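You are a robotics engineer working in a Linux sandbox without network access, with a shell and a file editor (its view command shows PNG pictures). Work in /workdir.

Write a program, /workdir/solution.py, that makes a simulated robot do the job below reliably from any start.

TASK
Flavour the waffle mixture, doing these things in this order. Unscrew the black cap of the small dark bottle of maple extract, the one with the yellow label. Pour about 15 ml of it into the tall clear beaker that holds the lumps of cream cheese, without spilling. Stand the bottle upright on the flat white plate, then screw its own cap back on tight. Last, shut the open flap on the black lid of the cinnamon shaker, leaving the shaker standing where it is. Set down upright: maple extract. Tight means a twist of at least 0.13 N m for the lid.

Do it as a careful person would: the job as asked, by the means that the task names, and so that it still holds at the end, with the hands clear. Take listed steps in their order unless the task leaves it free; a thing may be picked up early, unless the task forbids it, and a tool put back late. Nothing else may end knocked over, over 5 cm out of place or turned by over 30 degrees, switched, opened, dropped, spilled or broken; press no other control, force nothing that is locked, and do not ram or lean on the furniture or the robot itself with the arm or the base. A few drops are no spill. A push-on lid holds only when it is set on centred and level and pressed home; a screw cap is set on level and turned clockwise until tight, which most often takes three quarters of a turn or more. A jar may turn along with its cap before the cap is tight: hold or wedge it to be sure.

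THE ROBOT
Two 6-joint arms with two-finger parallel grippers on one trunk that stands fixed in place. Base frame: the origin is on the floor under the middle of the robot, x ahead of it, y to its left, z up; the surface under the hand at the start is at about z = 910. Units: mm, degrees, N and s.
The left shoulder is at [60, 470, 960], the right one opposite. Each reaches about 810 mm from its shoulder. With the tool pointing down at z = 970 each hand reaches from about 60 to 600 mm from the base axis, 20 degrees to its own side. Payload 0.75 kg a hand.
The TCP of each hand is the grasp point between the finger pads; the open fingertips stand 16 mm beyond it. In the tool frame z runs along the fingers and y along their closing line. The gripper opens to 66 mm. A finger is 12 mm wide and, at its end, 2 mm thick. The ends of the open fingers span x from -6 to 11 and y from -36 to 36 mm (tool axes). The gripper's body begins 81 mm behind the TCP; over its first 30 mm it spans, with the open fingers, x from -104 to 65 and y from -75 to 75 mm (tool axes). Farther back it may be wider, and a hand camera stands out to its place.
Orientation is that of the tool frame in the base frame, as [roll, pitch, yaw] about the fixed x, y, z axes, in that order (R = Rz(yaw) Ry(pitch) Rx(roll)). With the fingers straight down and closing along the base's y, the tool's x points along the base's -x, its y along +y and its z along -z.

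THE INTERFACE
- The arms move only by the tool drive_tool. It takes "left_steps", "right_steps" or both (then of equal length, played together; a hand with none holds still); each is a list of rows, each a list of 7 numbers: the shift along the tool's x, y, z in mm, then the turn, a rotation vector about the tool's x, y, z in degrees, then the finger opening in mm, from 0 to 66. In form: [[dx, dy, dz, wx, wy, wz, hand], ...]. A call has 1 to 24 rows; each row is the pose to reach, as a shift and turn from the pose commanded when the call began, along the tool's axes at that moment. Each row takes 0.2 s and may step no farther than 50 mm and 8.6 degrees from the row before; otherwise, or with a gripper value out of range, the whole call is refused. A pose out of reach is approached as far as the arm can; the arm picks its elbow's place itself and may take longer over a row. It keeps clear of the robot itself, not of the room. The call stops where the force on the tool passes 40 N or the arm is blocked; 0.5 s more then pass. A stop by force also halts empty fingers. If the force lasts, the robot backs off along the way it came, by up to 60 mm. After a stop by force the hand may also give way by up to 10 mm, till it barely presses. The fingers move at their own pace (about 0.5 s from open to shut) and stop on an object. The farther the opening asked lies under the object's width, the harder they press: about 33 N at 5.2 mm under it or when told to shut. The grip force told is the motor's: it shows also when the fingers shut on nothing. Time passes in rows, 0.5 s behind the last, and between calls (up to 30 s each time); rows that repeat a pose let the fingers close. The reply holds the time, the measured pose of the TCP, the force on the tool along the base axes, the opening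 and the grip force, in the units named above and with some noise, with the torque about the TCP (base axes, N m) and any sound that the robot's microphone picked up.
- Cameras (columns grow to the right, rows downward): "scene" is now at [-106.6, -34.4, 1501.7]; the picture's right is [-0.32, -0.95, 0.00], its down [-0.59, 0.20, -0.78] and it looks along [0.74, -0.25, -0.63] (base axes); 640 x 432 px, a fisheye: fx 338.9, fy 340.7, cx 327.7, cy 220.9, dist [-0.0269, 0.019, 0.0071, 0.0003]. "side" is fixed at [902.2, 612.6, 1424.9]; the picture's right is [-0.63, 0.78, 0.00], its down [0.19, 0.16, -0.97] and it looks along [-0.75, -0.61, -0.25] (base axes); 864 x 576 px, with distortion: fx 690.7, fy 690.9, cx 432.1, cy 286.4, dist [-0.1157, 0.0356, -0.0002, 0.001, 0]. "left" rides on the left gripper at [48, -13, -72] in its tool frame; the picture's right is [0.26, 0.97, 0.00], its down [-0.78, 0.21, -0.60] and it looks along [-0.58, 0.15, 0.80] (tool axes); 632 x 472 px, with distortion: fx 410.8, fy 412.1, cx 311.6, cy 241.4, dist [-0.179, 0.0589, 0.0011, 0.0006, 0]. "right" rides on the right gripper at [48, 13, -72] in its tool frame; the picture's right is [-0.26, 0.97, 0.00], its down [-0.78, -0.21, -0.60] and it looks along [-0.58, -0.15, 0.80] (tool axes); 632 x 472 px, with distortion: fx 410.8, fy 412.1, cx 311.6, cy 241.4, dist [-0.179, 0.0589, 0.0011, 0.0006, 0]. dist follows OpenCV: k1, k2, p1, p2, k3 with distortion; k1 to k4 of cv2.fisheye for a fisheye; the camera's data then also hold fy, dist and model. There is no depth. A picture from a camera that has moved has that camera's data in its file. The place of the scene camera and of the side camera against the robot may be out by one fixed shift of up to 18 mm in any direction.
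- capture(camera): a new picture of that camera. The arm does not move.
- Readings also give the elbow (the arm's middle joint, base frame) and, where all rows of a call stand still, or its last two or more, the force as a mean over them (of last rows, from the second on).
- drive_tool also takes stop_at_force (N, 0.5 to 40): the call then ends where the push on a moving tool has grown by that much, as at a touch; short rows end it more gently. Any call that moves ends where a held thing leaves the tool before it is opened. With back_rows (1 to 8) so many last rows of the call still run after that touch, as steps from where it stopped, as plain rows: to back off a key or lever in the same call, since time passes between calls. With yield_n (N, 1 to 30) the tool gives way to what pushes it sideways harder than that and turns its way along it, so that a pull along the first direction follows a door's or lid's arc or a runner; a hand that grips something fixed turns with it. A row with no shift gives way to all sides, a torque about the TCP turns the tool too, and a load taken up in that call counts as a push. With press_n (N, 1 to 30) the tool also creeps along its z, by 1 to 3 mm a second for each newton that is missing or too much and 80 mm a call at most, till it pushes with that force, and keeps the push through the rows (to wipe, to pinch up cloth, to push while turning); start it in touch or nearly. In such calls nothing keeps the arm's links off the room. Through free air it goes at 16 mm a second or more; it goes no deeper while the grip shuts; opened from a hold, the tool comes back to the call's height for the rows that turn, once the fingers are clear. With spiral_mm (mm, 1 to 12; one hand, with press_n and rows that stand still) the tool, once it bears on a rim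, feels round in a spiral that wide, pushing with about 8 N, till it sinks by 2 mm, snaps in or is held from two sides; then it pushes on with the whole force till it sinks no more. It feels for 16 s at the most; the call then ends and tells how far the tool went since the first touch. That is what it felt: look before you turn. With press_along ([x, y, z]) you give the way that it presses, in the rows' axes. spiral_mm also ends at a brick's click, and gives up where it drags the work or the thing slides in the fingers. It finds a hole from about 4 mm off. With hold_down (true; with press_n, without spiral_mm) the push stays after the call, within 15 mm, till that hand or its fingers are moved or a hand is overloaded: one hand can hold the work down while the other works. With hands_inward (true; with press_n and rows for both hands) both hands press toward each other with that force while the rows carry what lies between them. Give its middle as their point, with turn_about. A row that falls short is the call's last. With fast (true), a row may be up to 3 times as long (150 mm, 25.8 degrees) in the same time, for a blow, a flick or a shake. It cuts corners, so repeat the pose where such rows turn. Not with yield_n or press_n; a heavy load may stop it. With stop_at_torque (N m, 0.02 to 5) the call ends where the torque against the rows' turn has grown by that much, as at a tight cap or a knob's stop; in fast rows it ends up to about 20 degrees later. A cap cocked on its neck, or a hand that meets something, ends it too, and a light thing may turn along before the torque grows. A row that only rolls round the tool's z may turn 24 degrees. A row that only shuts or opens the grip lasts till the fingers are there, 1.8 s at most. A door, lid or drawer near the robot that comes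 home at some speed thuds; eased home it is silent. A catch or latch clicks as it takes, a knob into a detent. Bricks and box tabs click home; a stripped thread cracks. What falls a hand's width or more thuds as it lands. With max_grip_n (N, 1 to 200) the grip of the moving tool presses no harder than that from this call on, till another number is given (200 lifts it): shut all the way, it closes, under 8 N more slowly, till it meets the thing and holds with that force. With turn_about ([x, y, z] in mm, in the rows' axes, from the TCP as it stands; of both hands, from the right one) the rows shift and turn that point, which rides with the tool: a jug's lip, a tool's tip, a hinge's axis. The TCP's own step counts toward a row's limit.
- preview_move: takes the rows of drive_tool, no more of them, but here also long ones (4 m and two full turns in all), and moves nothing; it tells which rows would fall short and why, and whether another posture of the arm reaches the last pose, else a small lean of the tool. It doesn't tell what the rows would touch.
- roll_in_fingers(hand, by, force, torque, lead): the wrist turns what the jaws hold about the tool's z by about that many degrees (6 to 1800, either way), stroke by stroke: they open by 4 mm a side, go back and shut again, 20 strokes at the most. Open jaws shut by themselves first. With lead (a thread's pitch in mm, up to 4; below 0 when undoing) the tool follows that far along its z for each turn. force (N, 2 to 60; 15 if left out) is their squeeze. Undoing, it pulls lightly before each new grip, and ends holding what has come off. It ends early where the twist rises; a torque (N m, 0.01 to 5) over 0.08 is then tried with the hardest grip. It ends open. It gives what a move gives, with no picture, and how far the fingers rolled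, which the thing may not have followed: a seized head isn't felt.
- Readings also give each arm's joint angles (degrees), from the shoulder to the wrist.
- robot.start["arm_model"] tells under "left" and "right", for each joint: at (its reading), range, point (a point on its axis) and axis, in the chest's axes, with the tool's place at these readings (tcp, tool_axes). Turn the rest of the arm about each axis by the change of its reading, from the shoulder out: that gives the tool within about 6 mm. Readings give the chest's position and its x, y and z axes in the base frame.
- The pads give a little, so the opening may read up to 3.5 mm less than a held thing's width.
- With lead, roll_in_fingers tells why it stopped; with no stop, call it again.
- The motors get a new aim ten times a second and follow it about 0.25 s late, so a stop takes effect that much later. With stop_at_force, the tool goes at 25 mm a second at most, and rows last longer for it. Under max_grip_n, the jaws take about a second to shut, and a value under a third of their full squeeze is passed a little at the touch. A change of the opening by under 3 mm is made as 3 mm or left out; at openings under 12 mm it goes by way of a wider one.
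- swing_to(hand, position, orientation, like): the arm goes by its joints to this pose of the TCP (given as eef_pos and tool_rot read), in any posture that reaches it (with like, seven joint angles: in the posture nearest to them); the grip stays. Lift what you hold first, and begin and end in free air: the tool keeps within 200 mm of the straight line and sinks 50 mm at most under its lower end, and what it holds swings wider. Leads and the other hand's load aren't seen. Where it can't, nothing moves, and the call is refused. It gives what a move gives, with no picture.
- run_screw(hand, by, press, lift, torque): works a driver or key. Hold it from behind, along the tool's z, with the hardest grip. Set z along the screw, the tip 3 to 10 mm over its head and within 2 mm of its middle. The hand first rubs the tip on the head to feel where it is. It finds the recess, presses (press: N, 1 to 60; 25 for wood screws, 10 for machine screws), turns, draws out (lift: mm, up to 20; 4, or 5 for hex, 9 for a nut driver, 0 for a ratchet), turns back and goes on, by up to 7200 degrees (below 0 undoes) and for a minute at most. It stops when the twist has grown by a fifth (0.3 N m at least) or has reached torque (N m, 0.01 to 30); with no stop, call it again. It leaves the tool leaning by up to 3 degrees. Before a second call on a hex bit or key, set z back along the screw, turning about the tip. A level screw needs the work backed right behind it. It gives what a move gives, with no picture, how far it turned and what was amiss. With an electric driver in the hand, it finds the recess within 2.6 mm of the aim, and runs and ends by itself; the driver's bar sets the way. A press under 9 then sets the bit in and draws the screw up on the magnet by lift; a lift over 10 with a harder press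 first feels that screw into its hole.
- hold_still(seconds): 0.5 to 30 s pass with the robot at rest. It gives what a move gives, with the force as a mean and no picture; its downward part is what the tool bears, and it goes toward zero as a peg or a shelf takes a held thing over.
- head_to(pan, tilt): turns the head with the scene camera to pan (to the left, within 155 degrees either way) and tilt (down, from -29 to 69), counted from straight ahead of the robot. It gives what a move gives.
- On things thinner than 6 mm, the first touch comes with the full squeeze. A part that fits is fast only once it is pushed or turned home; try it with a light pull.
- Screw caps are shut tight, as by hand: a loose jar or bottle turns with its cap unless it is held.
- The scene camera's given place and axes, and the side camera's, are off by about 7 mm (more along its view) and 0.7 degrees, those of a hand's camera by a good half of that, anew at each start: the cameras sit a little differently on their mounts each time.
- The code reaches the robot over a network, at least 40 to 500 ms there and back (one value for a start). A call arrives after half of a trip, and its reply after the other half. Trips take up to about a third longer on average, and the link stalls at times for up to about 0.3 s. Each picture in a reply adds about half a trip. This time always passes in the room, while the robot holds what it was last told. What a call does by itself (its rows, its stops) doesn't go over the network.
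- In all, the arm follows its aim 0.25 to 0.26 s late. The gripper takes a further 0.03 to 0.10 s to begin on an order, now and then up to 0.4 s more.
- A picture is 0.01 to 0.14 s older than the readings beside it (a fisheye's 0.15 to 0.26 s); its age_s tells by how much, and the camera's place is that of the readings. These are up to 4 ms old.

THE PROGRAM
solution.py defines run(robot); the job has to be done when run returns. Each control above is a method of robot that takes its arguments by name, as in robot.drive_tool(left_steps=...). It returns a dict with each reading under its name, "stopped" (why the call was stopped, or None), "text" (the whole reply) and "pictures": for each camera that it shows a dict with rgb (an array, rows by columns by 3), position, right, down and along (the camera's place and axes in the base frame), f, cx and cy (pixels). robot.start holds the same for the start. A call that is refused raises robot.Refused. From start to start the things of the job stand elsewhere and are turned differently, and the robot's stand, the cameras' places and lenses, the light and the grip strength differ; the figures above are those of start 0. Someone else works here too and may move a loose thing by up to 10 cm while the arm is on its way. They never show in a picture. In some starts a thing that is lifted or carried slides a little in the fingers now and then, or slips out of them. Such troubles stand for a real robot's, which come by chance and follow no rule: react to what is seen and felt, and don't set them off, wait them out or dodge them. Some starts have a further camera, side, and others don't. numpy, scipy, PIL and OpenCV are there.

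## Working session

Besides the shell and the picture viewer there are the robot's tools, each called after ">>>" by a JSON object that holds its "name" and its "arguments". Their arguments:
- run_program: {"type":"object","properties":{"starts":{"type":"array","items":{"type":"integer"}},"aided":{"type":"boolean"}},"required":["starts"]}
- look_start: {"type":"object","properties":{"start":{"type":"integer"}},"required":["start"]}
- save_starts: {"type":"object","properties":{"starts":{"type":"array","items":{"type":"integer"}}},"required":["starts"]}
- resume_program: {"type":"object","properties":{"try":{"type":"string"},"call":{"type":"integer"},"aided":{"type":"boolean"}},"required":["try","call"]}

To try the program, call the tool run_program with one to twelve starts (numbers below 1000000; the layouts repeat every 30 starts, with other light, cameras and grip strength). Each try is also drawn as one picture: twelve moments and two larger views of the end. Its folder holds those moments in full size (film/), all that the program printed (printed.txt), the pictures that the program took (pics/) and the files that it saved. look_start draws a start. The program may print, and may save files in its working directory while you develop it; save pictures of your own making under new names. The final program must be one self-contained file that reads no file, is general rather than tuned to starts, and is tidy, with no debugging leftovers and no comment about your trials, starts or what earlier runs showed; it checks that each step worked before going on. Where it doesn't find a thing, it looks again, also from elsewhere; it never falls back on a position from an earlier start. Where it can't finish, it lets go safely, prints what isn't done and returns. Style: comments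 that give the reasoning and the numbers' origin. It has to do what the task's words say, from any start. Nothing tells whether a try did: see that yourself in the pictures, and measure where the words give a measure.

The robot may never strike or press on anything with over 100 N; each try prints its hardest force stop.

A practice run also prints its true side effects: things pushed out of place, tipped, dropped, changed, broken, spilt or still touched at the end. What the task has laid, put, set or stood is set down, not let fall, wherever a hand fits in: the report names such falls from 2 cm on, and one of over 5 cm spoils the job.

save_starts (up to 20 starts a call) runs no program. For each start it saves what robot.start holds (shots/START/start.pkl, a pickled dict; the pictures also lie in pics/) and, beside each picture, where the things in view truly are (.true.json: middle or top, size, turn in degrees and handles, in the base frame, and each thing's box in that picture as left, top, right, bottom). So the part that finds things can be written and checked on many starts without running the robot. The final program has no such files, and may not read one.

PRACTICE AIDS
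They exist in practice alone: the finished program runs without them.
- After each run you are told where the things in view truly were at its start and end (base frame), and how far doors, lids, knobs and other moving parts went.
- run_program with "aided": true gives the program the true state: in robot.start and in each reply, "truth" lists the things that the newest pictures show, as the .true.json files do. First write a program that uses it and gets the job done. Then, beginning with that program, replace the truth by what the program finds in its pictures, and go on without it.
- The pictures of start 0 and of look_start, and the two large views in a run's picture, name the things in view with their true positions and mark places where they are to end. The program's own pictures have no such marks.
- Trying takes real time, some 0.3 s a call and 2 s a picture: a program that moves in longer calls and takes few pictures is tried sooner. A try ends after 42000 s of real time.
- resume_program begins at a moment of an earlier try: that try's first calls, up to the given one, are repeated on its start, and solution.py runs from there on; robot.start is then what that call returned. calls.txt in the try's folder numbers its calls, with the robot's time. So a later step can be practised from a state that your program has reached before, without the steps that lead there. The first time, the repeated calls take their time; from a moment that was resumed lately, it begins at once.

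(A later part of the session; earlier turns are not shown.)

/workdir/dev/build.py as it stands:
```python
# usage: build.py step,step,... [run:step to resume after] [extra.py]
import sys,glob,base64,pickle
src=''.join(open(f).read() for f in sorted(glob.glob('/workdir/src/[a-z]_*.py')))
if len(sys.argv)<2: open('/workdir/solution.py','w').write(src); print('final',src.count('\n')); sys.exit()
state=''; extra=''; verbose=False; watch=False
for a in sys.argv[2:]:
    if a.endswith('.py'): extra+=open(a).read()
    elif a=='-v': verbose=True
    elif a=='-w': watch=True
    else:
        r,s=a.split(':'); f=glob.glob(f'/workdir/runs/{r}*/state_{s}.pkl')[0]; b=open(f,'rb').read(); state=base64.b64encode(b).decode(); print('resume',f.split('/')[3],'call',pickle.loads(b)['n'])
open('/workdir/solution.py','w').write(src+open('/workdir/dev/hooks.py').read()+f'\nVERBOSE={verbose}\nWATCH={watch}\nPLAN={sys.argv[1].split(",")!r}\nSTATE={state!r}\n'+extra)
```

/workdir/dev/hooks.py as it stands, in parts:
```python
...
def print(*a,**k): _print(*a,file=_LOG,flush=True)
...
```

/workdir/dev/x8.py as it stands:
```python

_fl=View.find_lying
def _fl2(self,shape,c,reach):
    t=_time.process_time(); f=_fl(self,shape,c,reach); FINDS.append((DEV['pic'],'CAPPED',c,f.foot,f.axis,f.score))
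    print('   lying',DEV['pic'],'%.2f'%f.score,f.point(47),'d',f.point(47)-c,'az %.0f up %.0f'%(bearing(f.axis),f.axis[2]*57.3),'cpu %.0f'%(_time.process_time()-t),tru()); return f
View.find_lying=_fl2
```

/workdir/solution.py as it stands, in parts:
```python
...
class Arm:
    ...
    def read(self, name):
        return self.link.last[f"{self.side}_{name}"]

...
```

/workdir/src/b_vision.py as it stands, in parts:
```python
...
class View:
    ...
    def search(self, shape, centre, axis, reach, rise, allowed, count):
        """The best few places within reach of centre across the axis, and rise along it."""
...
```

>>> {"name": "run_program", "arguments": {"starts": [34,35,36,37,43,44,47,50,51,53], "aided": true}}

```text
start 34: the program ran to its end; ended at 115 s after 93 calls; force stops 0; side effects: extract is still touched; picture: runs/080_start34/film.png
truly, at the start (base frame, mm): maple extract bottle middle [296.0, -269.0, 955.0], turned 83.0 degrees; mixing beaker middle [340.0, -63.0, 1005.0], turned -180.0 degrees; side plate middle [345.0, -424.0, 920.0], turned -66.0 degrees; cinnamon shaker flap middle [379.0, 130.0, 1055.0], turned to 88.0 degrees (shut 0.0, open 110.0); lid middle [296.0, -269.0, 995.0], turned 83.0 degrees; tongs middle [514.0, -481.0, 925.0], turned -90.0 degrees; cereal bowl middle [564.0, 327.0, 962.0], turned -90.0 degrees; cinnamon shaker cap middle [380.0, 130.0, 1029.0], turned -90.0 degrees; stick blender middle [575.0, -391.0, 940.0], turned -90.0 degrees; blender button middle [575.0, -282.0, 969.0], slid to -0.0 (shut 0.0, open 3.0); cinnamon shaker middle [380.0, 130.0, 972.0], turned -90.0 degrees; left gadget drawer middle [447.0, -343.0, 758.0], slid to 0.0 (shut 0.0, open 360.0)
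truly, at the end (base frame, mm): maple extract bottle middle [109.0, -31.0, 1038.0], turned 38.0 degrees; mixing beaker middle [340.0, -63.0, 1005.0], turned -180.0 degrees; side plate middle [345.0, -424.0, 920.0], turned -66.0 degrees; cinnamon shaker flap middle [379.0, 130.0, 1055.0], turned to 88.0 degrees (shut 0.0, open 110.0); lid middle [392.0, -667.0, 919.0], turned 69.0 degrees; cream cheese slice middle [340.0, -49.0, 971.0]; tongs middle [514.0, -481.0, 925.0], turned -90.0 degrees; cream cheese lump middle [344.0, -63.0, 939.0]; right gadget drawer middle [447.0, -749.0, 758.0], slid to 0.0 (shut 0.0, open 360.0); paper towel middle [640.0, -688.0, 911.0], its own corners [[503.0, -618.0, 911.0], [508.0, -768.0, 911.0], [777.0, -758.0, 911.0], [772.0, -608.0, 911.0]], 100% lying open; cinnamon shaker cap middle [380.0, 130.0, 1029.0], turned -90.0 degrees; cinnamon shaker middle [380.0, 130.0, 972.0], turned -90.0 degrees; stick blender middle [575.0, -391.0, 940.0], turned -90.0 degrees; left gadget drawer middle [447.0, -343.0, 758.0], slid to 0.0 (shut 0.0, open 360.0); sweetener bottle cap middle [518.0, -65.0, 917.0], turned -90.0 degrees; blender button middle [575.0, -282.0, 969.0], slid to -0.0 (shut 0.0, open 3.0)
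truly, parts that move: cinnamon shaker flap turns from 0 (shut) to 110 (open) degrees: 88 at the start, 88 to 88 on the way, 88 at the end; blender button slides from 0 (shut) to 3 (open) mm: -0 at the start, -0 to -0 on the way, -0 at the end; left gadget drawer slides from 0 (shut) to 360 (open) mm: 0 at the start, 0 to 0 on the way, 0 at the end; cutlery drawer slides from 0 (shut) to 360 (open) mm: 0 at the start, 0 to 0 on the way, 0 at the end; right gadget drawer slides from 0 (shut) to 360 (open) mm: 0 at the start, 0 to 0 on the way, 0 at the end; blender beater disc turns from 0 (shut) to 360 (open) degrees: -0 at the start, -0 to -0 on the way, -0 at the end

start 35: the program ran to its end; ended at 226 s after 169 calls; force stops 1, the hardest at 40 N; side effects: extract is still touched; picture: runs/080_start35/film.png
truly, at the start (base frame, mm): maple extract bottle middle [349.0, -127.0, 955.0], turned -50.0 degrees; mixing beaker middle [424.0, 46.0, 1005.0], turned -7.0 degrees; side plate middle [327.0, -289.0, 920.0], turned -146.0 degrees; cinnamon shaker flap middle [379.0, 180.0, 1055.0], turned to 88.0 degrees (shut 0.0, open 110.0); tongs middle [514.0, -431.0, 925.0], turned -90.0 degrees; cinnamon shaker cap middle [380.0, 180.0, 1029.0], turned -90.0 degrees; cereal bowl middle [564.0, 377.0, 962.0], turned -90.0 degrees; cinnamon shaker middle [380.0, 180.0, 972.0], turned -90.0 degrees; lid middle [349.0, -127.0, 995.0], turned -50.0 degrees; stick blender middle [575.0, -341.0, 940.0], turned -90.0 degrees; blender button middle [575.0, -232.0, 969.0], slid to -0.0 (shut 0.0, open 3.0)
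truly, at the end (base frame, mm): maple extract bottle middle [119.0, -37.0, 1022.0], turned -159.0 degrees; mixing beaker middle [424.0, 46.0, 1005.0], turned -7.0 degrees; side plate middle [327.0, -289.0, 920.0], turned -146.0 degrees; cinnamon shaker flap middle [379.0, 180.0, 1055.0], turned to 88.0 degrees (shut 0.0, open 110.0); lid middle [430.0, -625.0, 919.0], turned -150.0 degrees; paper towel middle [640.0, -638.0, 911.0], its own corners [[503.0, -568.0, 911.0], [508.0, -718.0, 911.0], [777.0, -708.0, 911.0], [772.0, -558.0, 911.0]], 100% lying open; tongs middle [514.0, -431.0, 925.0], turned -90.0 degrees; right gadget drawer middle [447.0, -699.0, 758.0], slid to 0.0 (shut 0.0, open 360.0); cream cheese slice middle [422.0, 31.0, 971.0]; cream cheese lump middle [420.0, 46.0, 939.0]; cinnamon shaker middle [380.0, 180.0, 972.0], turned -90.0 degrees; cinnamon shaker cap middle [380.0, 180.0, 1029.0], turned -90.0 degrees; stick blender middle [575.0, -341.0, 940.0], turned -90.0 degrees; sweetener bottle cap middle [518.0, -15.0, 917.0], turned -90.0 degrees; left gadget drawer middle [447.0, -293.0, 758.0], slid to 0.0 (shut 0.0, open 360.0); blender button middle [575.0, -232.0, 969.0], slid to -0.0 (shut 0.0, open 3.0)
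truly, parts that move: cinnamon shaker flap turns from 0 (shut) to 110 (open) degrees: 88 at the start, 88 to 88 on the way, 88 at the end; blender button slides from 0 (shut) to 3 (open) mm: -0 at the start, -0 to -0 on the way, -0 at the end; left gadget drawer slides from 0 (shut) to 360 (open) mm: 0 at the start, 0 to 0 on the way, 0 at the end; cutlery drawer slides from 0 (shut) to 360 (open) mm: 0 at the start, 0 to 0 on the way, 0 at the end; right gadget drawer slides from 0 (shut) to 360 (open) mm: 0 at the start, 0 to 0 on the way, 0 at the end; blender beater disc turns from 0 (shut) to 360 (open) degrees: -0 at the start, -0 to -0 on the way, -0 at the end

start 36: the program ran to its end; ended at 197 s after 154 calls; force stops 0; side effects: extract is still touched; picture: runs/080_start36/film.png
truly, at the start (base frame, mm): maple extract bottle middle [355.0, -183.0, 955.0], turned -11.0 degrees; mixing beaker middle [326.0, 47.0, 1005.0], turned -166.0 degrees; side plate middle [390.0, -313.0, 920.0], turned 90.0 degrees; cinnamon shaker flap middle [379.0, 180.0, 1055.0], turned to 88.0 degrees (shut 0.0, open 110.0); tongs middle [514.0, -431.0, 925.0], turned -90.0 degrees; cinnamon shaker cap middle [380.0, 180.0, 1029.0], turned -90.0 degrees; lid middle [355.0, -183.0, 995.0], turned -11.0 degrees; cereal bowl middle [564.0, 377.0, 962.0], turned -90.0 degrees; cinnamon shaker middle [380.0, 180.0, 972.0], turned -90.0 degrees; stick blender middle [575.0, -341.0, 940.0], turned -90.0 degrees; blender button middle [575.0, -232.0, 969.0], slid to -0.0 (shut 0.0, open 3.0)
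truly, at the end (base frame, mm): maple extract bottle middle [119.0, -35.0, 1031.0], turned -61.0 degrees; mixing beaker middle [326.0, 47.0, 1005.0], turned -166.0 degrees; side plate middle [391.0, -312.0, 920.0], turned 89.0 degrees; cinnamon shaker flap middle [379.0, 180.0, 1055.0], turned to 88.0 degrees (shut 0.0, open 110.0); lid middle [425.0, -630.0, 919.0], turned 117.0 degrees; cream cheese slice middle [323.0, 61.0, 971.0]; cream cheese lump middle [330.0, 48.0, 939.0]; tongs middle [514.0, -431.0, 925.0], turned -90.0 degrees; paper towel middle [640.0, -638.0, 911.0], its own corners [[503.0, -568.0, 911.0], [508.0, -718.0, 911.0], [777.0, -708.0, 911.0], [772.0, -558.0, 911.0]], 100% lying open; right gadget drawer middle [447.0, -699.0, 758.0], slid to 0.0 (shut 0.0, open 360.0); cinnamon shaker middle [380.0, 180.0, 972.0], turned -90.0 degrees; cinnamon shaker cap middle [380.0, 180.0, 1029.0], turned -90.0 degrees; stick blender middle [575.0, -341.0, 940.0], turned -90.0 degrees; sweetener bottle cap middle [518.0, -15.0, 917.0], turned -90.0 degrees; left gadget drawer middle [447.0, -293.0, 758.0], slid to 0.0 (shut 0.0, open 360.0); blender button middle [575.0, -232.0, 969.0], slid to -0.0 (shut 0.0, open 3.0)
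truly, parts that move: cinnamon shaker flap turns from 0 (shut) to 110 (open) degrees: 88 at the start, 88 to 88 on the way, 88 at the end; blender button slides from 0 (shut) to 3 (open) mm: -0 at the start, -0 to -0 on the way, -0 at the end; left gadget drawer slides from 0 (shut) to 360 (open) mm: 0 at the start, 0 to 0 on the way, 0 at the end; cutlery drawer slides from 0 (shut) to 360 (open) mm: 0 at the start, 0 to 0 on the way, 0 at the end; right gadget drawer slides from 0 (shut) to 360 (open) mm: 0 at the start, 0 to 0 on the way, 0 at the end; blender beater disc turns from 0 (shut) to 360 (open) degrees: -0 at the start, -0 to -0 on the way, -0 at the end

start 37: the program ran to its end; ended at 260 s after 181 calls; force stops 0; side effects: extract is still touched; picture: runs/080_start37/film.png
truly, at the start (base frame, mm): maple extract bottle middle [374.0, -193.0, 955.0], turned -5.0 degrees; mixing beaker middle [416.0, 36.0, 1005.0], turned 116.0 degrees; side plate middle [329.0, -374.0, 920.0], turned 100.0 degrees; cinnamon shaker flap middle [379.0, 180.0, 1055.0], turned to 88.0 degrees (shut 0.0, open 110.0); tongs middle [514.0, -431.0, 925.0], turned -90.0 degrees; cinnamon shaker cap middle [380.0, 180.0, 1029.0], turned -90.0 degrees; lid middle [374.0, -193.0, 995.0], turned -5.0 degrees; cereal bowl middle [564.0, 377.0, 962.0], turned -90.0 degrees; cinnamon shaker middle [380.0, 180.0, 972.0], turned -90.0 degrees; stick blender middle [575.0, -341.0, 940.0], turned -90.0 degrees; blender button middle [575.0, -232.0, 969.0], slid to -0.0 (shut 0.0, open 3.0)
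truly, at the end (base frame, mm): maple extract bottle middle [116.0, -31.0, 1020.0], turned -53.0 degrees; mixing beaker middle [416.0, 36.0, 1005.0], turned 116.0 degrees; side plate middle [329.0, -374.0, 920.0], turned 100.0 degrees; cinnamon shaker flap middle [379.0, 180.0, 1055.0], turned to 88.0 degrees (shut 0.0, open 110.0); lid middle [424.0, -622.0, 919.0], turned 59.0 degrees; tongs middle [514.0, -431.0, 925.0], turned -90.0 degrees; paper towel middle [640.0, -638.0, 911.0], its own corners [[503.0, -568.0, 911.0], [508.0, -718.0, 911.0], [777.0, -708.0, 911.0], [772.0, -558.0, 911.0]], 100% lying open; right gadget drawer middle [447.0, -699.0, 758.0], slid to 0.0 (shut 0.0, open 360.0); cream cheese lump middle [418.0, 33.0, 939.0]; cream cheese slice middle [429.0, 42.0, 971.0]; cinnamon shaker middle [380.0, 180.0, 972.0], turned -90.0 degrees; cinnamon shaker cap middle [380.0, 180.0, 1029.0], turned -90.0 degrees; stick blender middle [575.0, -341.0, 940.0], turned -90.0 degrees; left gadget drawer middle [447.0, -293.0, 758.0], slid to 0.0 (shut 0.0, open 360.0); sweetener bottle cap middle [518.0, -15.0, 917.0], turned -90.0 degrees; blender button middle [575.0, -232.0, 969.0], slid to -0.0 (shut 0.0, open 3.0)
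truly, parts that move: cinnamon shaker flap turns from 0 (shut) to 110 (open) degrees: 88 at the start, 88 to 88 on the way, 88 at the end; blender button slides from 0 (shut) to 3 (open) mm: -0 at the start, -0 to -0 on the way, -0 at the end; left gadget drawer slides from 0 (shut) to 360 (open) mm: 0 at the start, 0 to 0 on the way, 0 at the end; cutlery drawer slides from 0 (shut) to 360 (open) mm: 0 at the start, 0 to 0 on the way, 0 at the end; right gadget drawer slides from 0 (shut) to 360 (open) mm: 0 at the start, 0 to 0 on the way, 0 at the end; blender beater disc turns from 0 (shut) to 360 (open) degrees: -0 at the start, -0 to -0 on the way, -0 at the end

start 43: the program ran to its end; ended at 154 s after 129 calls; force stops 0; side effects: extract is still touched; picture: runs/080_start43/film.png
truly, at the start (base frame, mm): maple extract bottle middle [299.0, -184.0, 955.0], turned 91.0 degrees; mixing beaker middle [370.0, -47.0, 1005.0], turned -70.0 degrees; side plate middle [347.0, -331.0, 920.0], turned 28.0 degrees; cinnamon shaker flap middle [379.0, 130.0, 1055.0], turned to 88.0 degrees (shut 0.0, open 110.0); tongs middle [514.0, -481.0, 925.0], turned -90.0 degrees; lid middle [299.0, -184.0, 995.0], turned 91.0 degrees; cereal bowl middle [564.0, 327.0, 962.0], turned -90.0 degrees; cinnamon shaker cap middle [380.0, 130.0, 1029.0], turned -90.0 degrees; stick blender middle [575.0, -391.0, 940.0], turned -90.0 degrees; blender button middle [575.0, -282.0, 969.0], slid to -0.0 (shut 0.0, open 3.0); cinnamon shaker middle [380.0, 130.0, 972.0], turned -90.0 degrees; left gadget drawer middle [447.0, -343.0, 758.0], slid to 0.0 (shut 0.0, open 360.0)
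truly, at the end (base frame, mm): maple extract bottle middle [121.0, -42.0, 1038.0], turned 78.0 degrees; mixing beaker middle [370.0, -47.0, 1005.0], turned -70.0 degrees; side plate middle [347.0, -331.0, 920.0], turned 28.0 degrees; cinnamon shaker flap middle [379.0, 130.0, 1055.0], turned to 88.0 degrees (shut 0.0, open 110.0); lid middle [391.0, -682.0, 919.0], turned 165.0 degrees; cream cheese slice middle [357.0, -51.0, 971.0]; paper towel middle [615.0, -655.0, 917.0], its own corners [[521.0, -608.0, 922.0], [488.0, -659.0, 911.0], [723.0, -754.0, 911.0], [749.0, -606.0, 911.0]], 82% lying open; right gadget drawer middle [447.0, -749.0, 758.0], slid to 0.0 (shut 0.0, open 360.0); tongs middle [514.0, -481.0, 925.0], turned -90.0 degrees; cream cheese lump middle [369.0, -43.0, 939.0]; cinnamon shaker cap middle [380.0, 130.0, 1029.0], turned -90.0 degrees; cinnamon shaker middle [380.0, 130.0, 972.0], turned -90.0 degrees; sweetener bottle cap middle [518.0, -65.0, 917.0], turned -90.0 degrees; stick blender middle [575.0, -391.0, 940.0], turned -90.0 degrees; left gadget drawer middle [447.0, -343.0, 758.0], slid to 0.0 (shut 0.0, open 360.0); blender button middle [575.0, -282.0, 969.0], slid to -0.0 (shut 0.0, open 3.0)
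truly, parts that move: cinnamon shaker flap turns from 0 (shut) to 110 (open) degrees: 88 at the start, 88 to 88 on the way, 88 at the end; blender button slides from 0 (shut) to 3 (open) mm: -0 at the start, -0 to -0 on the way, -0 at the end; left gadget drawer slides from 0 (shut) to 360 (open) mm: 0 at the start, 0 to 0 on the way, 0 at the end; cutlery drawer slides from 0 (shut) to 360 (open) mm: 0 at the start, 0 to 0 on the way, 0 at the end; right gadget drawer slides from 0 (shut) to 360 (open) mm: 0 at the start, 0 to 0 on the way, 0 at the end; blender beater disc turns from 0 (shut) to 360 (open) degrees: -0 at the start, -0 to -0 on the way, -0 at the end

start 44: the program ran to its end; ended at 120 s after 101 calls; force stops 0; side effects: extract is still touched; picture: runs/080_start44/film.png
truly, at the start (base frame, mm): maple extract bottle middle [419.0, -144.0, 955.0], turned -23.0 degrees; mixing beaker middle [382.0, 33.0, 1005.0], turned -138.0 degrees; side plate middle [400.0, -334.0, 920.0], turned -30.0 degrees; cinnamon shaker flap middle [429.0, 180.0, 1055.0], turned to 88.0 degrees (shut 0.0, open 110.0); cinnamon shaker cap middle [430.0, 180.0, 1029.0], turned -90.0 degrees; tongs middle [564.0, -431.0, 925.0], turned -90.0 degrees; cinnamon shaker middle [430.0, 180.0, 972.0], turned -90.0 degrees; lid middle [419.0, -144.0, 995.0], turned -23.0 degrees; cereal bowl middle [614.0, 377.0, 962.0], turned -90.0 degrees; stick blender middle [625.0, -341.0, 940.0], turned -90.0 degrees; blender button middle [625.0, -232.0, 969.0], slid to -0.0 (shut 0.0, open 3.0)
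truly, at the end (base frame, mm): maple extract bottle middle [116.0, -34.0, 1041.0], turned -72.0 degrees; mixing beaker middle [382.0, 33.0, 1005.0], turned -138.0 degrees; side plate middle [399.0, -332.0, 920.0], turned -29.0 degrees; cinnamon shaker flap middle [429.0, 180.0, 1055.0], turned to 88.0 degrees (shut 0.0, open 110.0); lid middle [446.0, -542.0, 919.0], turned 45.0 degrees; tongs middle [564.0, -431.0, 925.0], turned -90.0 degrees; cream cheese slice middle [373.0, 44.0, 971.0]; paper towel middle [690.0, -638.0, 911.0], its own corners [[553.0, -568.0, 911.0], [558.0, -718.0, 911.0], [827.0, -708.0, 911.0], [822.0, -558.0, 911.0]], 100% lying open; cream cheese lump middle [385.0, 36.0, 939.0]; right gadget drawer middle [497.0, -699.0, 758.0], slid to 0.0 (shut 0.0, open 360.0); stick blender middle [625.0, -341.0, 940.0], turned -90.0 degrees; left gadget drawer middle [497.0, -293.0, 758.0], slid to 0.0 (shut 0.0, open 360.0); blender button middle [625.0, -232.0, 969.0], slid to -0.0 (shut 0.0, open 3.0); cinnamon shaker cap middle [430.0, 180.0, 1029.0], turned -90.0 degrees; cinnamon shaker middle [430.0, 180.0, 972.0], turned -90.0 degrees; measuring jug middle [890.0, -550.0, 982.0], turned 110.0 degrees
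truly, parts that move: cinnamon shaker flap turns from 0 (shut) to 110 (open) degrees: 88 at the start, 88 to 88 on the way, 88 at the end; blender button slides from 0 (shut) to 3 (open) mm: -0 at the start, -0 to -0 on the way, -0 at the end; left gadget drawer slides from 0 (shut) to 360 (open) mm: 0 at the start, 0 to 0 on the way, 0 at the end; right gadget drawer slides from 0 (shut) to 360 (open) mm: 0 at the start, 0 to 0 on the way, 0 at the end

start 47: the program ran to its end; ended at 94 s after 62 calls; force stops 0; side effects: extract is still touched; extract/cap was dropped, not set down; picture: runs/080_start47/film.png
truly, at the start (base frame, mm): maple extract bottle middle [313.0, -133.0, 955.0], turned 116.0 degrees; mixing beaker middle [428.0, -2.0, 1005.0], turned -163.0 degrees; side plate middle [434.0, -389.0, 920.0], turned -98.0 degrees; cinnamon shaker flap middle [429.0, 130.0, 1055.0], turned to 88.0 degrees (shut 0.0, open 110.0); tongs middle [564.0, -481.0, 925.0], turned -90.0 degrees; lid middle [313.0, -133.0, 995.0], turned 116.0 degrees; cinnamon shaker cap middle [430.0, 130.0, 1029.0], turned -90.0 degrees; cereal bowl middle [614.0, 327.0, 962.0], turned -90.0 degrees; cinnamon shaker middle [430.0, 130.0, 972.0], turned -90.0 degrees; stick blender middle [625.0, -391.0, 940.0], turned -90.0 degrees; blender button middle [625.0, -282.0, 969.0], slid to -0.0 (shut 0.0, open 3.0)
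truly, at the end (base frame, mm): maple extract bottle middle [104.0, -30.0, 1032.0], turned 15.0 degrees; mixing beaker middle [428.0, -2.0, 1005.0], turned -163.0 degrees; side plate middle [434.0, -389.0, 920.0], turned -98.0 degrees; cinnamon shaker flap middle [429.0, 130.0, 1055.0], turned to 88.0 degrees (shut 0.0, open 110.0); blender button middle [625.0, -282.0, 969.0], slid to -0.0 (shut 0.0, open 3.0); cream cheese slice middle [424.0, 12.0, 971.0]; cream cheese lump middle [432.0, -1.0, 939.0]; stick blender middle [625.0, -391.0, 940.0], turned -90.0 degrees; sweetener bottle cap middle [568.0, -65.0, 917.0], turned -90.0 degrees; tongs middle [564.0, -481.0, 925.0], turned -90.0 degrees; left gadget drawer middle [497.0, -343.0, 758.0], slid to 0.0 (shut 0.0, open 360.0); cinnamon shaker cap middle [430.0, 130.0, 1029.0], turned -90.0 degrees; blender cord middle [745.0, -263.0, 931.0]; cinnamon shaker middle [430.0, 130.0, 972.0], turned -90.0 degrees; berry cup middle [753.0, -105.0, 938.0], turned -90.0 degrees; amber sweetener bottle middle [699.0, 44.0, 976.0], turned -90.0 degrees
truly, parts that move: cinnamon shaker flap turns from 0 (shut) to 110 (open) degrees: 88 at the start, 88 to 88 on the way, 88 at the end; blender button slides from 0 (shut) to 3 (open) mm: -0 at the start, -0 to -0 on the way, -0 at the end; left gadget drawer slides from 0 (shut) to 360 (open) mm: 0 at the start, 0 to 0 on the way, 0 at the end; cutlery drawer slides from 0 (shut) to 360 (open) mm: 0 at the start, 0 to 0 on the way, 0 at the end
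(f"cannot find the {name} again")
<run_path>.Trouble: cannot find the cap again

start 50: the program ran to its end; ended at 130 s after 99 calls; force stops 0; side effects: extract is still touched; picture: runs/080_start50/film.png
truly, at the start (base frame, mm): maple extract bottle middle [415.0, -137.0, 955.0], turned 50.0 degrees; mixing beaker middle [383.0, 33.0, 1005.0], turned 106.0 degrees; side plate middle [354.0, -367.0, 920.0], turned -158.0 degrees; cinnamon shaker flap middle [379.0, 180.0, 1055.0], turned to 88.0 degrees (shut 0.0, open 110.0); tongs middle [514.0, -431.0, 925.0], turned -90.0 degrees; cinnamon shaker cap middle [380.0, 180.0, 1029.0], turned -90.0 degrees; cereal bowl middle [564.0, 377.0, 962.0], turned -90.0 degrees; cinnamon shaker middle [380.0, 180.0, 972.0], turned -90.0 degrees; lid middle [415.0, -137.0, 995.0], turned 50.0 degrees; stick blender middle [575.0, -341.0, 940.0], turned -90.0 degrees; blender button middle [575.0, -232.0, 969.0], slid to -0.0 (shut 0.0, open 3.0)
truly, at the end (base frame, mm): maple extract bottle middle [116.0, -44.0, 1043.0], turned 0.0 degrees; mixing beaker middle [383.0, 33.0, 1005.0], turned 106.0 degrees; side plate middle [354.0, -367.0, 920.0], turned -158.0 degrees; cinnamon shaker flap middle [379.0, 180.0, 1055.0], turned to 88.0 degrees (shut 0.0, open 110.0); lid middle [411.0, -627.0, 919.0], turned 155.0 degrees; tongs middle [514.0, -431.0, 925.0], turned -90.0 degrees; paper towel middle [640.0, -638.0, 911.0], its own corners [[503.0, -568.0, 911.0], [508.0, -718.0, 911.0], [777.0, -708.0, 911.0], [772.0, -558.0, 911.0]], 100% lying open; right gadget drawer middle [447.0, -699.0, 758.0], slid to 0.0 (shut 0.0, open 360.0); cream cheese lump middle [384.0, 29.0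, 939.0]; cream cheese slice middle [397.0, 36.0, 971.0]; cinnamon shaker cap middle [380.0, 180.0, 1029.0], turned -90.0 degrees; cinnamon shaker middle [380.0, 180.0, 972.0], turned -90.0 degrees; stick blender middle [575.0, -341.0, 940.0], turned -90.0 degrees; left gadget drawer middle [447.0, -293.0, 758.0], slid to 0.0 (shut 0.0, open 360.0); sweetener bottle cap middle [518.0, -15.0, 917.0], turned -90.0 degrees; blender button middle [575.0, -232.0, 969.0], slid to -0.0 (shut 0.0, open 3.0)
truly, parts that move: cinnamon shaker flap turns from 0 (shut) to 110 (open) degrees: 88 at the start, 88 to 88 on the way, 88 at the end; blender button slides from 0 (shut) to 3 (open) mm: -0 at the start, -0 to -0 on the way, -0 at the end; left gadget drawer slides from 0 (shut) to 360 (open) mm: 0 at the start, 0 to 0 on the way, 0 at the end; right gadget drawer slides from 0 (shut) to 360 (open) mm: 0 at the start, 0 to 0 on the way, 0 at the end; blender beater disc turns from 0 (shut) to 360 (open) degrees: -0 at the start, -0 to -0 on the way, -0 at the end

start 51: the program ran to its end; ended at 123 s after 83 calls; force stops 0; side effects: extract is still touched; picture: runs/080_start51/film.png
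truly, at the start (base frame, mm): maple extract bottle middle [415.0, -130.0, 955.0], turned -16.0 degrees; mixing beaker middle [433.0, 71.0, 1005.0], turned 98.0 degrees; side plate middle [402.0, -390.0, 920.0], turned -146.0 degrees; cinnamon shaker flap middle [429.0, 180.0, 1055.0], turned to 88.0 degrees (shut 0.0, open 110.0); cinnamon shaker cap middle [430.0, 180.0, 1029.0], turned -90.0 degrees; tongs middle [564.0, -431.0, 925.0], turned -90.0 degrees; cinnamon shaker middle [430.0, 180.0, 972.0], turned -90.0 degrees; cereal bowl middle [614.0, 377.0, 962.0], turned -90.0 degrees; lid middle [415.0, -130.0, 995.0], turned -16.0 degrees; stick blender middle [625.0, -341.0, 940.0], turned -90.0 degrees; blender button middle [625.0, -232.0, 969.0], slid to -0.0 (shut 0.0, open 3.0)
truly, at the end (base frame, mm): maple extract bottle middle [119.0, -42.0, 1039.0], turned -67.0 degrees; mixing beaker middle [433.0, 71.0, 1005.0], turned 98.0 degrees; side plate middle [402.0, -390.0, 920.0], turned -146.0 degrees; cinnamon shaker flap middle [429.0, 180.0, 1055.0], turned to 88.0 degrees (shut 0.0, open 110.0); lid middle [427.0, -596.0, 919.0], turned 118.0 degrees; tongs middle [564.0, -431.0, 925.0], turned -90.0 degrees; right gadget drawer middle [497.0, -699.0, 758.0], slid to 0.0 (shut 0.0, open 360.0); paper towel middle [690.0, -638.0, 911.0], its own corners [[553.0, -568.0, 911.0], [558.0, -718.0, 911.0], [827.0, -708.0, 911.0], [822.0, -558.0, 911.0]], 100% lying open; cream cheese lump middle [434.0, 67.0, 939.0]; cream cheese slice middle [448.0, 73.0, 971.0]; cinnamon shaker cap middle [430.0, 180.0, 1029.0], turned -90.0 degrees; cinnamon shaker middle [430.0, 180.0, 972.0], turned -90.0 degrees; stick blender middle [625.0, -341.0, 940.0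], turned -90.0 degrees; left gadget drawer middle [497.0, -293.0, 758.0], slid to 0.0 (shut 0.0, open 360.0); blender button middle [625.0, -232.0, 969.0], slid to -0.0 (shut 0.0, open 3.0)
truly, parts that move: cinnamon shaker flap turns from 0 (shut) to 110 (open) degrees: 88 at the start, 88 to 88 on the way, 88 at the end; blender button slides from 0 (shut) to 3 (open) mm: -0 at the start, -0 to -0 on the way, -0 at the end; left gadget drawer slides from 0 (shut) to 360 (open) mm: 0 at the start, 0 to 0 on the way, 0 at the end; right gadget drawer slides from 0 (shut) to 360 (open) mm: 0 at the start, 0 to 0 on the way, 0 at the end; blender beater disc turns from 0 (shut) to 360 (open) degrees: -0 at the start, -0 to -0 on the way, -0 at the end

start 53: the program ran to its end; ended at 129 s after 95 calls; force stops 0; side effects: extract is still touched; picture: runs/080_start53/film.png
truly, at the start (base frame, mm): maple extract bottle middle [395.0, -147.0, 955.0], turned 108.0 degrees; mixing beaker middle [382.0, 47.0, 1005.0], turned -60.0 degrees; side plate middle [334.0, -384.0, 920.0], turned 163.0 degrees; cinnamon shaker flap middle [379.0, 180.0, 1055.0], turned to 88.0 degrees (shut 0.0, open 110.0); tongs middle [514.0, -431.0, 925.0], turned -90.0 degrees; cinnamon shaker cap middle [380.0, 180.0, 1029.0], turned -90.0 degrees; cereal bowl middle [564.0, 377.0, 962.0], turned -90.0 degrees; cinnamon shaker middle [380.0, 180.0, 972.0], turned -90.0 degrees; lid middle [395.0, -147.0, 995.0], turned 108.0 degrees; stick blender middle [575.0, -341.0, 940.0], turned -90.0 degrees; blender button middle [575.0, -232.0, 969.0], slid to -0.0 (shut 0.0, open 3.0)
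truly, at the end (base frame, mm): maple extract bottle middle [95.0, -26.0, 1041.0], turned 59.0 degrees; mixing beaker middle [382.0, 47.0, 1005.0], turned -60.0 degrees; side plate middle [334.0, -384.0, 920.0], turned 163.0 degrees; cinnamon shaker flap middle [379.0, 180.0, 1055.0], turned to 88.0 degrees (shut 0.0, open 110.0); lid middle [408.0, -620.0, 919.0], turned -93.0 degrees; tongs middle [514.0, -431.0, 925.0], turned -90.0 degrees; paper towel middle [640.0, -638.0, 911.0], its own corners [[503.0, -568.0, 911.0], [508.0, -718.0, 911.0], [777.0, -708.0, 911.0], [772.0, -558.0, 911.0]], 100% lying open; right gadget drawer middle [447.0, -699.0, 758.0], slid to 0.0 (shut 0.0, open 360.0); cream cheese slice middle [369.0, 40.0, 971.0]; cream cheese lump middle [380.0, 50.0, 939.0]; cinnamon shaker cap middle [380.0, 180.0, 1029.0], turned -90.0 degrees; cinnamon shaker middle [380.0, 180.0, 972.0], turned -90.0 degrees; stick blender middle [575.0, -341.0, 940.0], turned -90.0 degrees; left gadget drawer middle [447.0, -293.0, 758.0], slid to 0.0 (shut 0.0, open 360.0); blender button middle [575.0, -232.0, 969.0], slid to -0.0 (shut 0.0, open 3.0); sweetener bottle cap middle [518.0, -15.0, 917.0], turned -90.0 degrees
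truly, parts that move: cinnamon shaker flap turns from 0 (shut) to 110 (open) degrees: 88 at the start, 88 to 88 on the way, 88 at the end; blender button slides from 0 (shut) to 3 (open) mm: -0 at the start, -0 to -0 on the way, -0 at the end; left gadget drawer slides from 0 (shut) to 360 (open) mm: 0 at the start, 0 to 0 on the way, 0 at the end; cutlery drawer slides from 0 (shut) to 360 (open) mm: 0 at the start, 0 to 0 on the way, 0 at the end; right gadget drawer slides from 0 (shut) to 360 (open) mm: 0 at the start, 0 to 0 on the way, 0 at the end; blender beater disc turns from 0 (shut) to 360 (open) degrees: -0 at the start, -0 to -0 on the way, -0 at the end
```

```bash
cd /workdir; for d in runs/080_*; do echo "== $d"; grep -E "SLIP|STEP|GRIP|RECOVERED|STOP|FAIL" $d/log.txt | sed -E 's/\| rel.*//' | cut -c1-150; done
```

```text
== runs/080_start34
SLIP 53 [ 360.4 -570.2 1052.7] lid [360.0, -538.0, 919.0] y132.0 t0 
   GRIP [ 90.   0. -75.  19.] [ 0. -0.  1.]
STEP 88 False lid [392.0, -667.0, 919.0] y69.0 t0 
STEP 92 True lid [392.0, -667.0, 919.0] y69.0 t0 
RECOVERED 93 [ 384.5 -665.4  910. ] lid [392.0, -667.0, 919.0] y69.0 t0 
== runs/080_start35
SLIP 53 [ 393.2 -205.  1076.6] lid [318.0, -94.0, 920.0] y36.0 t179 
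   GRIP [90.  0.  0. 19.] [-0. -0.  1.]
   STOP 78 stopped in row 1 (right hand): the force on the tool passed its limit at 40 N (the readings are from after the stop); the commanded pose is
STEP 99 False lid [415.0, -621.0, 919.0] y-18.0 t180 
   GRIP [53. 30.  0. 22.] [0. 0. 1.]
STEP 131 False lid [425.0, -626.0, 922.0] y-83.0 t90 
   GRIP [53. 30.  0. 22.] [1.  0.2 0.1]
STEP 164 False lid [430.0, -625.0, 919.0] y-150.0 t0 
STEP 168 True lid [430.0, -625.0, 919.0] y-150.0 t0 
RECOVERED 169 [ 419.8 -618.8  910. ] lid [430.0, -625.0, 919.0] y-150.0 t0 
== runs/080_start36
SLIP 57 [ 464.1 -400.1 1049.6] lid [427.0, -388.0, 939.0] y84.0 t180 
   GRIP [90.  0. 15. 19.] [0. 0. 1.]
STEP 92 False lid [414.0, -631.0, 919.0] y90.0 t179 
   GRIP [53. 30.  0. 22.] [ 0. -0.  1.]
STEP 120 False lid [425.0, -632.0, 922.0] y97.0 t90 
   GRIP [53. 30.  0. 22.] [-1.  -0.1  0. ]
STEP 149 False lid [425.0, -630.0, 919.0] y117.0 t0 
STEP 153 True lid [425.0, -630.0, 919.0] y117.0 t0 
RECOVERED 154 [ 417.3 -622.   910. ] lid [425.0, -630.0, 919.0] y117.0 t0 
== runs/080_start37
SLIP 51 [ 430.6 -593.7 1021.2] lid [384.0, -539.0, 922.0] y84.0 t90 
   GRIP [ 90.   0. -13.  19.] [-1. -0. -0.]
STEP 86 False lid [416.0, -624.0, 922.0] y90.0 t90 
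   GRIP [53. 30.  0. 22.] [-1.  -0.2 -0. ]
STEP 115 False lid [420.0, -626.0, 919.0] y147.0 t180 
   GRIP [53. 30.  0. 22.] [ 0. -0.  1.]
STEP 145 False lid [427.0, -617.0, 922.0] y96.0 t90 
   GRIP [53. 30.  0. 22.] [1.  0.3 0.1]
STEP 176 False lid [424.0, -622.0, 919.0] y59.0 t0 
STEP 180 True lid [424.0, -622.0, 919.0] y59.0 t0 
RECOVERED 181 [ 413.1 -623.4  910. ] lid [424.0, -622.0, 919.0] y59.0 t0 
== runs/080_start43
SLIP 54 [ 376.2 -624.4 1038.6] lid [528.0, -646.0, 922.0] y77.0 t90 
   GRIP [90.  0. -7. 19.] [-1.   0.2 -0. ]
STEP 88 False lid [378.0, -680.0, 922.0] y88.0 t90 
   GRIP [53. 30.  0. 22.] [1.  0.  0.1]
STEP 124 False lid [391.0, -682.0, 919.0] y165.0 t0 
STEP 128 True lid [391.0, -682.0, 919.0] y165.0 t0 
RECOVERED 129 [ 394.4 -669.9  910. ] lid [391.0, -682.0, 919.0] y165.0 t0 
== runs/080_start44
SLIP 61 [ 463.4 -444.7 1034.3] lid [472.0, -404.0, 919.0] y51.0 t0 
   GRIP [ 90.   0. -15.  19.] [ 0. -0.  1.]
STEP 96 False lid [446.0, -542.0, 919.0] y45.0 t0 
STEP 100 True lid [446.0, -542.0, 919.0] y45.0 t0 
RECOVERED 101 [ 435.5 -543.7  910. ] lid [446.0, -542.0, 919.0] y45.0 t0 
== runs/080_start47
SLIP 49 [ 414.9 -232.9 1074.5] lid [333.0, -130.0, 1086.0] y-102.0 t3 
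FAIL park_cap [('park_cap', 1332), ('_rc2', 2036), ('recover_cap', 1594), ('_rt2', 2028), ('right_cap', 1568), ('see_cap', 1528), ('seek', 1523)] <run
== runs/080_start50
SLIP 58 [ 453.8 -355.4 1062.6] lid [457.0, -313.0, 919.0] y169.0 t0 
   GRIP [90.  0.  0. 19.] [0. 0. 1.]
STEP 94 False lid [411.0, -627.0, 919.0] y155.0 t0 
STEP 98 True lid [411.0, -627.0, 919.0] y155.0 t0 
RECOVERED 99 [ 410.7 -618.   910. ] lid [411.0, -627.0, 919.0] y155.0 t0 
== runs/080_start51
SLIP 48 [ 382.7 -200.8 1081.4] lid [385.0, -174.0, 919.0] y151.0 t0 
   GRIP [90.  0.  0. 19.] [0. 0. 1.]
STEP 78 False lid [427.0, -596.0, 919.0] y118.0 t0 
STEP 82 True lid [427.0, -596.0, 919.0] y118.0 t0 
RECOVERED 83 [ 417.9 -593.   910. ] lid [427.0, -596.0, 919.0] y118.0 t0 
== runs/080_start53
SLIP 60 [ 462.  -364.7 1059.4] lid [471.0, -339.0, 919.0] y-112.0 t0 
   GRIP [90.  0. 30. 19.] [ 0. -0.  1.]
STEP 90 False lid [408.0, -620.0, 919.0] y-93.0 t0 
STEP 94 True lid [408.0, -620.0, 919.0] y-93.0 t0 
RECOVERED 95 [ 401.3 -632.2  910. ] lid [408.0, -620.0, 919.0] y-93.0 t0 
```

```bash
cd /workdir; tail -12 runs/080_start47/log.txt | cut -c1-200; grep -n "STOP" -B8 -A5 runs/080_start35/log.txt | cut -c1-220; ls runs/080_start47/pics/*.png | tail -9
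```

```text
    > 47 heard: thud
    > 48 heard: thud
SLIP 49 [ 414.9 -232.9 1074.5] lid [333.0, -130.0, 1086.0] y-102.0 t3 | rel -118
RECOVER 49 [ 414.9 -232.9 1074.5]
   fingers 66 50 right [ 415.1 -233.7 1074.4] q [ 32.5  14.8  67.7   2.4  99.  -85.7] lead [-0.4 -1.7 -0.   0.7 -0.1 -0.3] gap 65.9 F [16.6, 9.9, 6.3] T 0.06
   find (52, 'right') LONE_CAP 0.02 [ 401.7 -225.5  921.7] d [-13.2   7.4  11.7] lean [-0. -0.]
   find (54, 'right') LONE_CAP 0.15 [ 508.4 -326.2  898.3] d [ 93.5 -93.3 -11.7] lean [-0.  -0.1]
   find (56, 'right') LONE_CAP 0.11 [ 485.  -319.1  901.8] d [ 70.2 -86.2  -8.2] lean [-0.  0.]
   find (59, 'right') LONE_CAP 0.11 [ 302.1 -203.6  906.7] d [-112.7   29.3   -3.3] lean [0.  0.1]
FAIL park_cap [('park_cap', 1332), ('_rc2', 2036), ('recover_cap', 1594), ('_rt2', 2028), ('right_cap', 1568), ('see_cap', 1528), ('seek', 1523)] <run_path>.Trouble: cannot find the cap again
    59 left [ 116.8  -25.9 1013.6] q [ 82.6   9.6 130.9  -2.9 -50.3   5.8] lead [-0.1 -1.1 -0.2 -0.2 -0.2  0.3] gap 35.8 F [0.0, 0.1, 0.8] T -0.03
    59 right [ 414.9 -231.5 1062.1] q [  33.7   13.1   72.5    0.4   93.8 -120.2] lead [-0.1 -1.8 -0.4  0.6  0.1 -0.3] gap 65.9 F [7.9, 3.9, -1.7] T -0.01
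33-   find (60, 'right') LONE_CAP 0.15 [ 408.2 -305.9  899.1] d [  15.  -100.9  -10.9] lean [ 0.2 -0. ]
34-   find (63, 'right') LONE_CAP 0.96 [307.6 -94.4 910.1] d [-85.7 110.6   0.1] lean [0.2 0.1]
35-   find (65, 'right') LONE_CAP 0.69 [310.9 -94.4 899.1] d [  3.3  -0.  -10.9] lean [-0.  -0.3]
36-   lying (65, 'right') 0.64 [ 278.9 -100.7  894.3] d [-31.9  -6.2 -16.3] az -165 up 3 cpu 0 maple  [119.0, -37.0, 1025.0] y-159.0 t5 | lid [318.0, -94.0, 920.0] y36.0 t179 | rel -165
37-   barest 0 lid [318.0, -94.0, 920.0] y36.0 t179 | rel -165
38-   GRIP [90.  0.  0. 19.] [-0. -0.  1.]
39-   find (67, 'right') CAP 0.57 [310.  -92.5 904. ] d [-0.9  1.9  5. ] lean [-0.1 -0.4]
40-   fingers 35 68 right [311.1 -95.2 943.2] q [56.2 20.7 84.1  0.  75.3 -0.1] lead [-0.2  0.1 -0.1  0.5  0.  -0.4] gap 35.0 F [1.4, 3.4, 5.8] T 0.0
41:   STOP 78 stopped in row 1 (right hand): the force on the tool passed its limit at 40 N (the readings are from after the stop); the commanded pose is now the measured one
42-   fingers 0 78 right [309.8 -91.9 926.7] q [56.6 22.  85.3 -0.1 72.9  0.6] lead [0. 0. 0. 0. 0. 0.] gap 21.8 F [-2.0, -5.3, -3.9] T 0.01
43-   hang_cap 22.6
44-   lower 96 True [ 411.9 -615.5  959.4] by [  0.1   0.8 -26.9] 
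45-   fingers 66 97 right [ 412.  -614.7  932.7] q [-23.1   8.5 104.2   1.7  67.1 -31.2] lead [ 0.4  0.  -0.1 -1.3  0.5  0.9] gap 66.0 F [-0.5, -0.9, 0.2] T -0.01
46-   stood [ 412.4 -614.1  909.9]
runs/080_start47/pics/047_right.png
runs/080_start47/pics/058_scene.png
runs/080_start47/pics/061_right.png
runs/080_start47/pics/064_right.png
runs/080_start47/pics/067_right.png
runs/080_start47/pics/071_right.png
runs/080_start47/pics/072_scene.png
runs/080_start47/pics/073_left.png
runs/080_start47/pics/074_right.png
```

```bash
cd /workdir; grep -h "'right') CAP " runs/0[67]*/log.txt runs/080*/log.txt | sed -E 's/.*CAP ([0-9.]+) \[ *([-0-9.]+) +([-0-9.]+) +([-0-9.]+) *\].*/\4/' | python3 -c "
import sys,numpy as np
z=np.array([float(l) for l in sys.stdin if l.strip().replace('.','').isdigit()]); z=z[z<950]; print(len(z),np.percentile(z,[0,2,10,50,90,98,100]))"
```

```text
202 [892.8   897.902 908.41  910.55  915.44  922.896 931.6  ]
```

View /workdir/runs/080_start47/pics/072_scene.png

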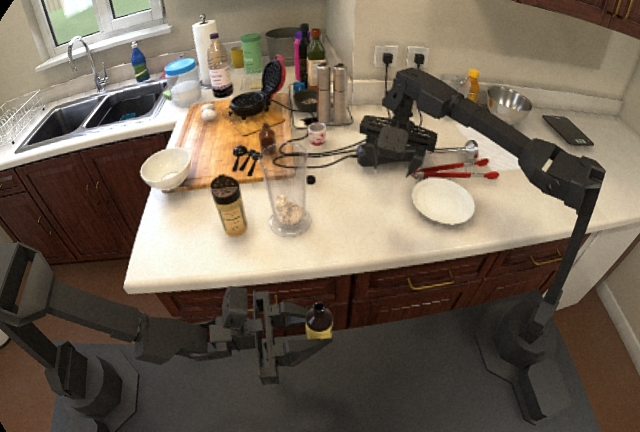

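```bash
cd /workdir; grep -H "'right') CAP " runs/0[67]*/log.txt runs/080*/log.txt | python3 -c "
import sys,re
for l in sys.stdin:
    m=re.search(r'CAP ([\d.]+) \[([^\]]*)\]',l); v=[float(x) for x in m[2].split()]
    if v[2]<906: print(l.split('/')[1],l.split('find')[1][:95].rstrip())"; grep -n "LONE_CAP 0.[5-9]" runs/080*/log.txt | sed -E 's/.*start([0-9]+).*LONE_CAP ([0-9.]+) \[([^]]*)\].*/\1 \2 \3/' | awk '{printf "%s:%s ",$1,$5}'
```

```text
077_start35  (67, 'right') CAP 0.01 [ 395.6 -604.   898. ] d [-19.4  13.6 -12. ] lean [0. 0.]
077_start37  (52, 'right') CAP 0.05 [ 474.4 -520.7  896.5] d [ 18.8   0.  -13.5] lean [0.  0.1]
077_start37  (59, 'right') CAP 0.61 [ 433.4 -465.   892.8] d [-22.2  55.7 -17.2] lean [1.3 0.2]
077_start43  (57, 'right') CAP 0.38 [ 230.  -510.4  903.1] d [-94.8 -85.3  -6.9] lean [ 0. -0.]
077_start47  (52, 'right') CAP 0.01 [ 420.4 -270.5  898.4] d [-10.2   2.  -11.6] lean [ 0. -0.]
077_start47  (54, 'right') CAP 0.11 [ 478.4 -310.1  905.9] d [ 47.7 -37.5  -4.1] lean [0.1 0. ]
077_start47  (56, 'right') CAP 0.11 [ 496.  -326.2  895.8] d [ 65.4 -53.7 -14.2] lean [0.  0.1]
077_start47  (59, 'right') CAP 0.11 [ 408.  -308.3  897.9] d [-22.6 -35.8 -12.1] lean [-0.  -0.1]
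077_start50  (60, 'right') CAP 0.04 [ 484.2 -469.1  903. ] d [22.2 10.5 -7. ] lean [0. 0.]
077_start50  (62, 'right') CAP 0.12 [ 574.1 -517.   896.4] d [112.  -37.4 -13.6] lean [-0.  -0.1]
077_start50  (64, 'right') CAP 0.28 [ 341.3 -456.2  898.4] d [-120.7   23.3  -11.6] lean [-0.  -0.4]
077_start53  (64, 'right') CAP 0.02 [ 436.2 -188.6  898. ] d [ 65.4 -13.8 -12. ] lean [-0.  0.]
077_start59  (119, 'right') CAP 0.01 [ 383.2 -619.6  898.3] d [-25.5   7.  -11.7] lean [-0. -0.]
077_start59  (121, 'right') CAP 0.08 [ 469.2 -549.5  905.2] d [60.5 77.1 -4.8] lean [-0.  0.]
080_start35  (67, 'right') CAP 0.57 [310.  -92.5 904. ] d [-0.9  1.9  5. ] lean [-0.1 -0.4]
34:907. 34:910.9 34:910.3 35:910.1 35:899.1 35:912.1 35:911.4 36:929.4 36:931. 36:911.1 36:911. 37:914.5 37:909.3 37:905.4 37:911.6 37:911.6 43:921.6 43:910.8 44:913. 44:913.4 44:911.3 50:912.6 50:911.5 50:910.7 51:911.3 51:911.1 53:911.4 53:909.7 
```

```bash
cd /workdir; cp -r src src_bak_1620; python3 dev/build.py fetch_bottle,hand_to_left,unscrew,park_cap,pour,stand_on_plate,slip,cap_bottle,shut_flap dev/x4.py dev/x8.py dev/x12.py dev/x14.py dev/x15.py; python3 -c "import ast;ast.parse(open('solution.py').read())"; cat dev/x12.py dev/x14.py | head -40; cat dev/sum.py
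```

```text
_pu=Arm.push
def _pu2(self,more,roll=0.,**k):
    r=_pu(self,more,roll,**k)
    if more>9.5: show(self,'push %d'%more); print([l for l in self.link.last['text'].split('\n') if 'so far' in l])
    return r
Arm.push=_pu2
def deaf(job):
    class S(set):
        def __contains__(s,x): return False
    job.link.heard=S()
    job.shut_flap()

_ss=Job.screw_stroke
def _ss2(self,f,prove):
    r=_ss(self,f,prove); self.link.look('right'); print('== stroke %.1f'%f,r,tru(),tru('side plate')); return r
Job.screw_stroke=_ss2
_pu3=Arm.push
def _pu4(self,more,roll=0.,**k):
    if k: self.link.look('right'); print('   before nip',tru())
    r=_pu3(self,more,roll,**k); print('      P %.1f'%self.pressing()); return r
Arm.push=_pu4
# short summary of runs: sum.py first last
import sys,glob,re
A=[a for a in sys.argv if a!='-c']
for n in range(int(A[1]),int(A[-1])+1):
  for run in sorted(glob.glob(f'/workdir/runs/{n:03d}_start*')):
    try: L=open(run+'/log.txt').read().split('\n')
    except Exception: print(run,'no log'); continue
    out=[]
    for l in L:
        if 'STOP' in l or 'FAIL' in l or ('>' in l[:6] and 'stopped' not in l): out.append(l.strip()[:150])
        elif 'load slid' in l: out.append('slid'+l.split()[2])
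        elif l.startswith('   way'): out.append(l[7:l.index(')')+1].replace(' ',''))
        elif 'mouth err' in l: out.append(l.strip())
        elif 'centred' in l and '-c' in sys.argv: out.append('\n'+l.strip())
        elif 'stood' in l: out.append('stood %.1f'%float(l.replace(']','').split()[-1]))
        elif 'seen_depth' in l: out.append('sd'+l.split()[-1])
        elif 'seated' in l: out.append('true'+l.split()[-1])
        elif 'hang_cap' in l: out.append('hc'+l.split()[-1])
    low={}
    for l in L:
        m=re.match(r"\s+find \(\d+, '(\w+)'\) (\w+) ([\d.]+)",l)
        if m: low[m[2]]=min(low.get(m[2],9),float(m[3]))
    i=[k for k,l in enumerate(L) if l.startswith(('== pick_cap','== stand_on'))]; j=[k for k,l in enumerate(L) if l.startswith(('== set_cap_on','== fetch_cap'))]
    land=sum('lower' in l for l in L[i[0]:j[0]]) if i and j else None
    rel={l.split()[1]:int(l.split()[-1]) for l in L if l.startswith('==') and ' rel ' in l}
    if 'set_cap_on' in rel and 'cap_bottle' in rel: out.append('TURN %d'%((rel['set_cap_on']-rel['cap_bottle'])%360))
    last=[l for l in L if l.startswith('==')]
    print(run.split('/')[-1],'|',' | '.join(out),'| landings',land,'| low',low,'|',last[-1][:40] if last else '')
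```

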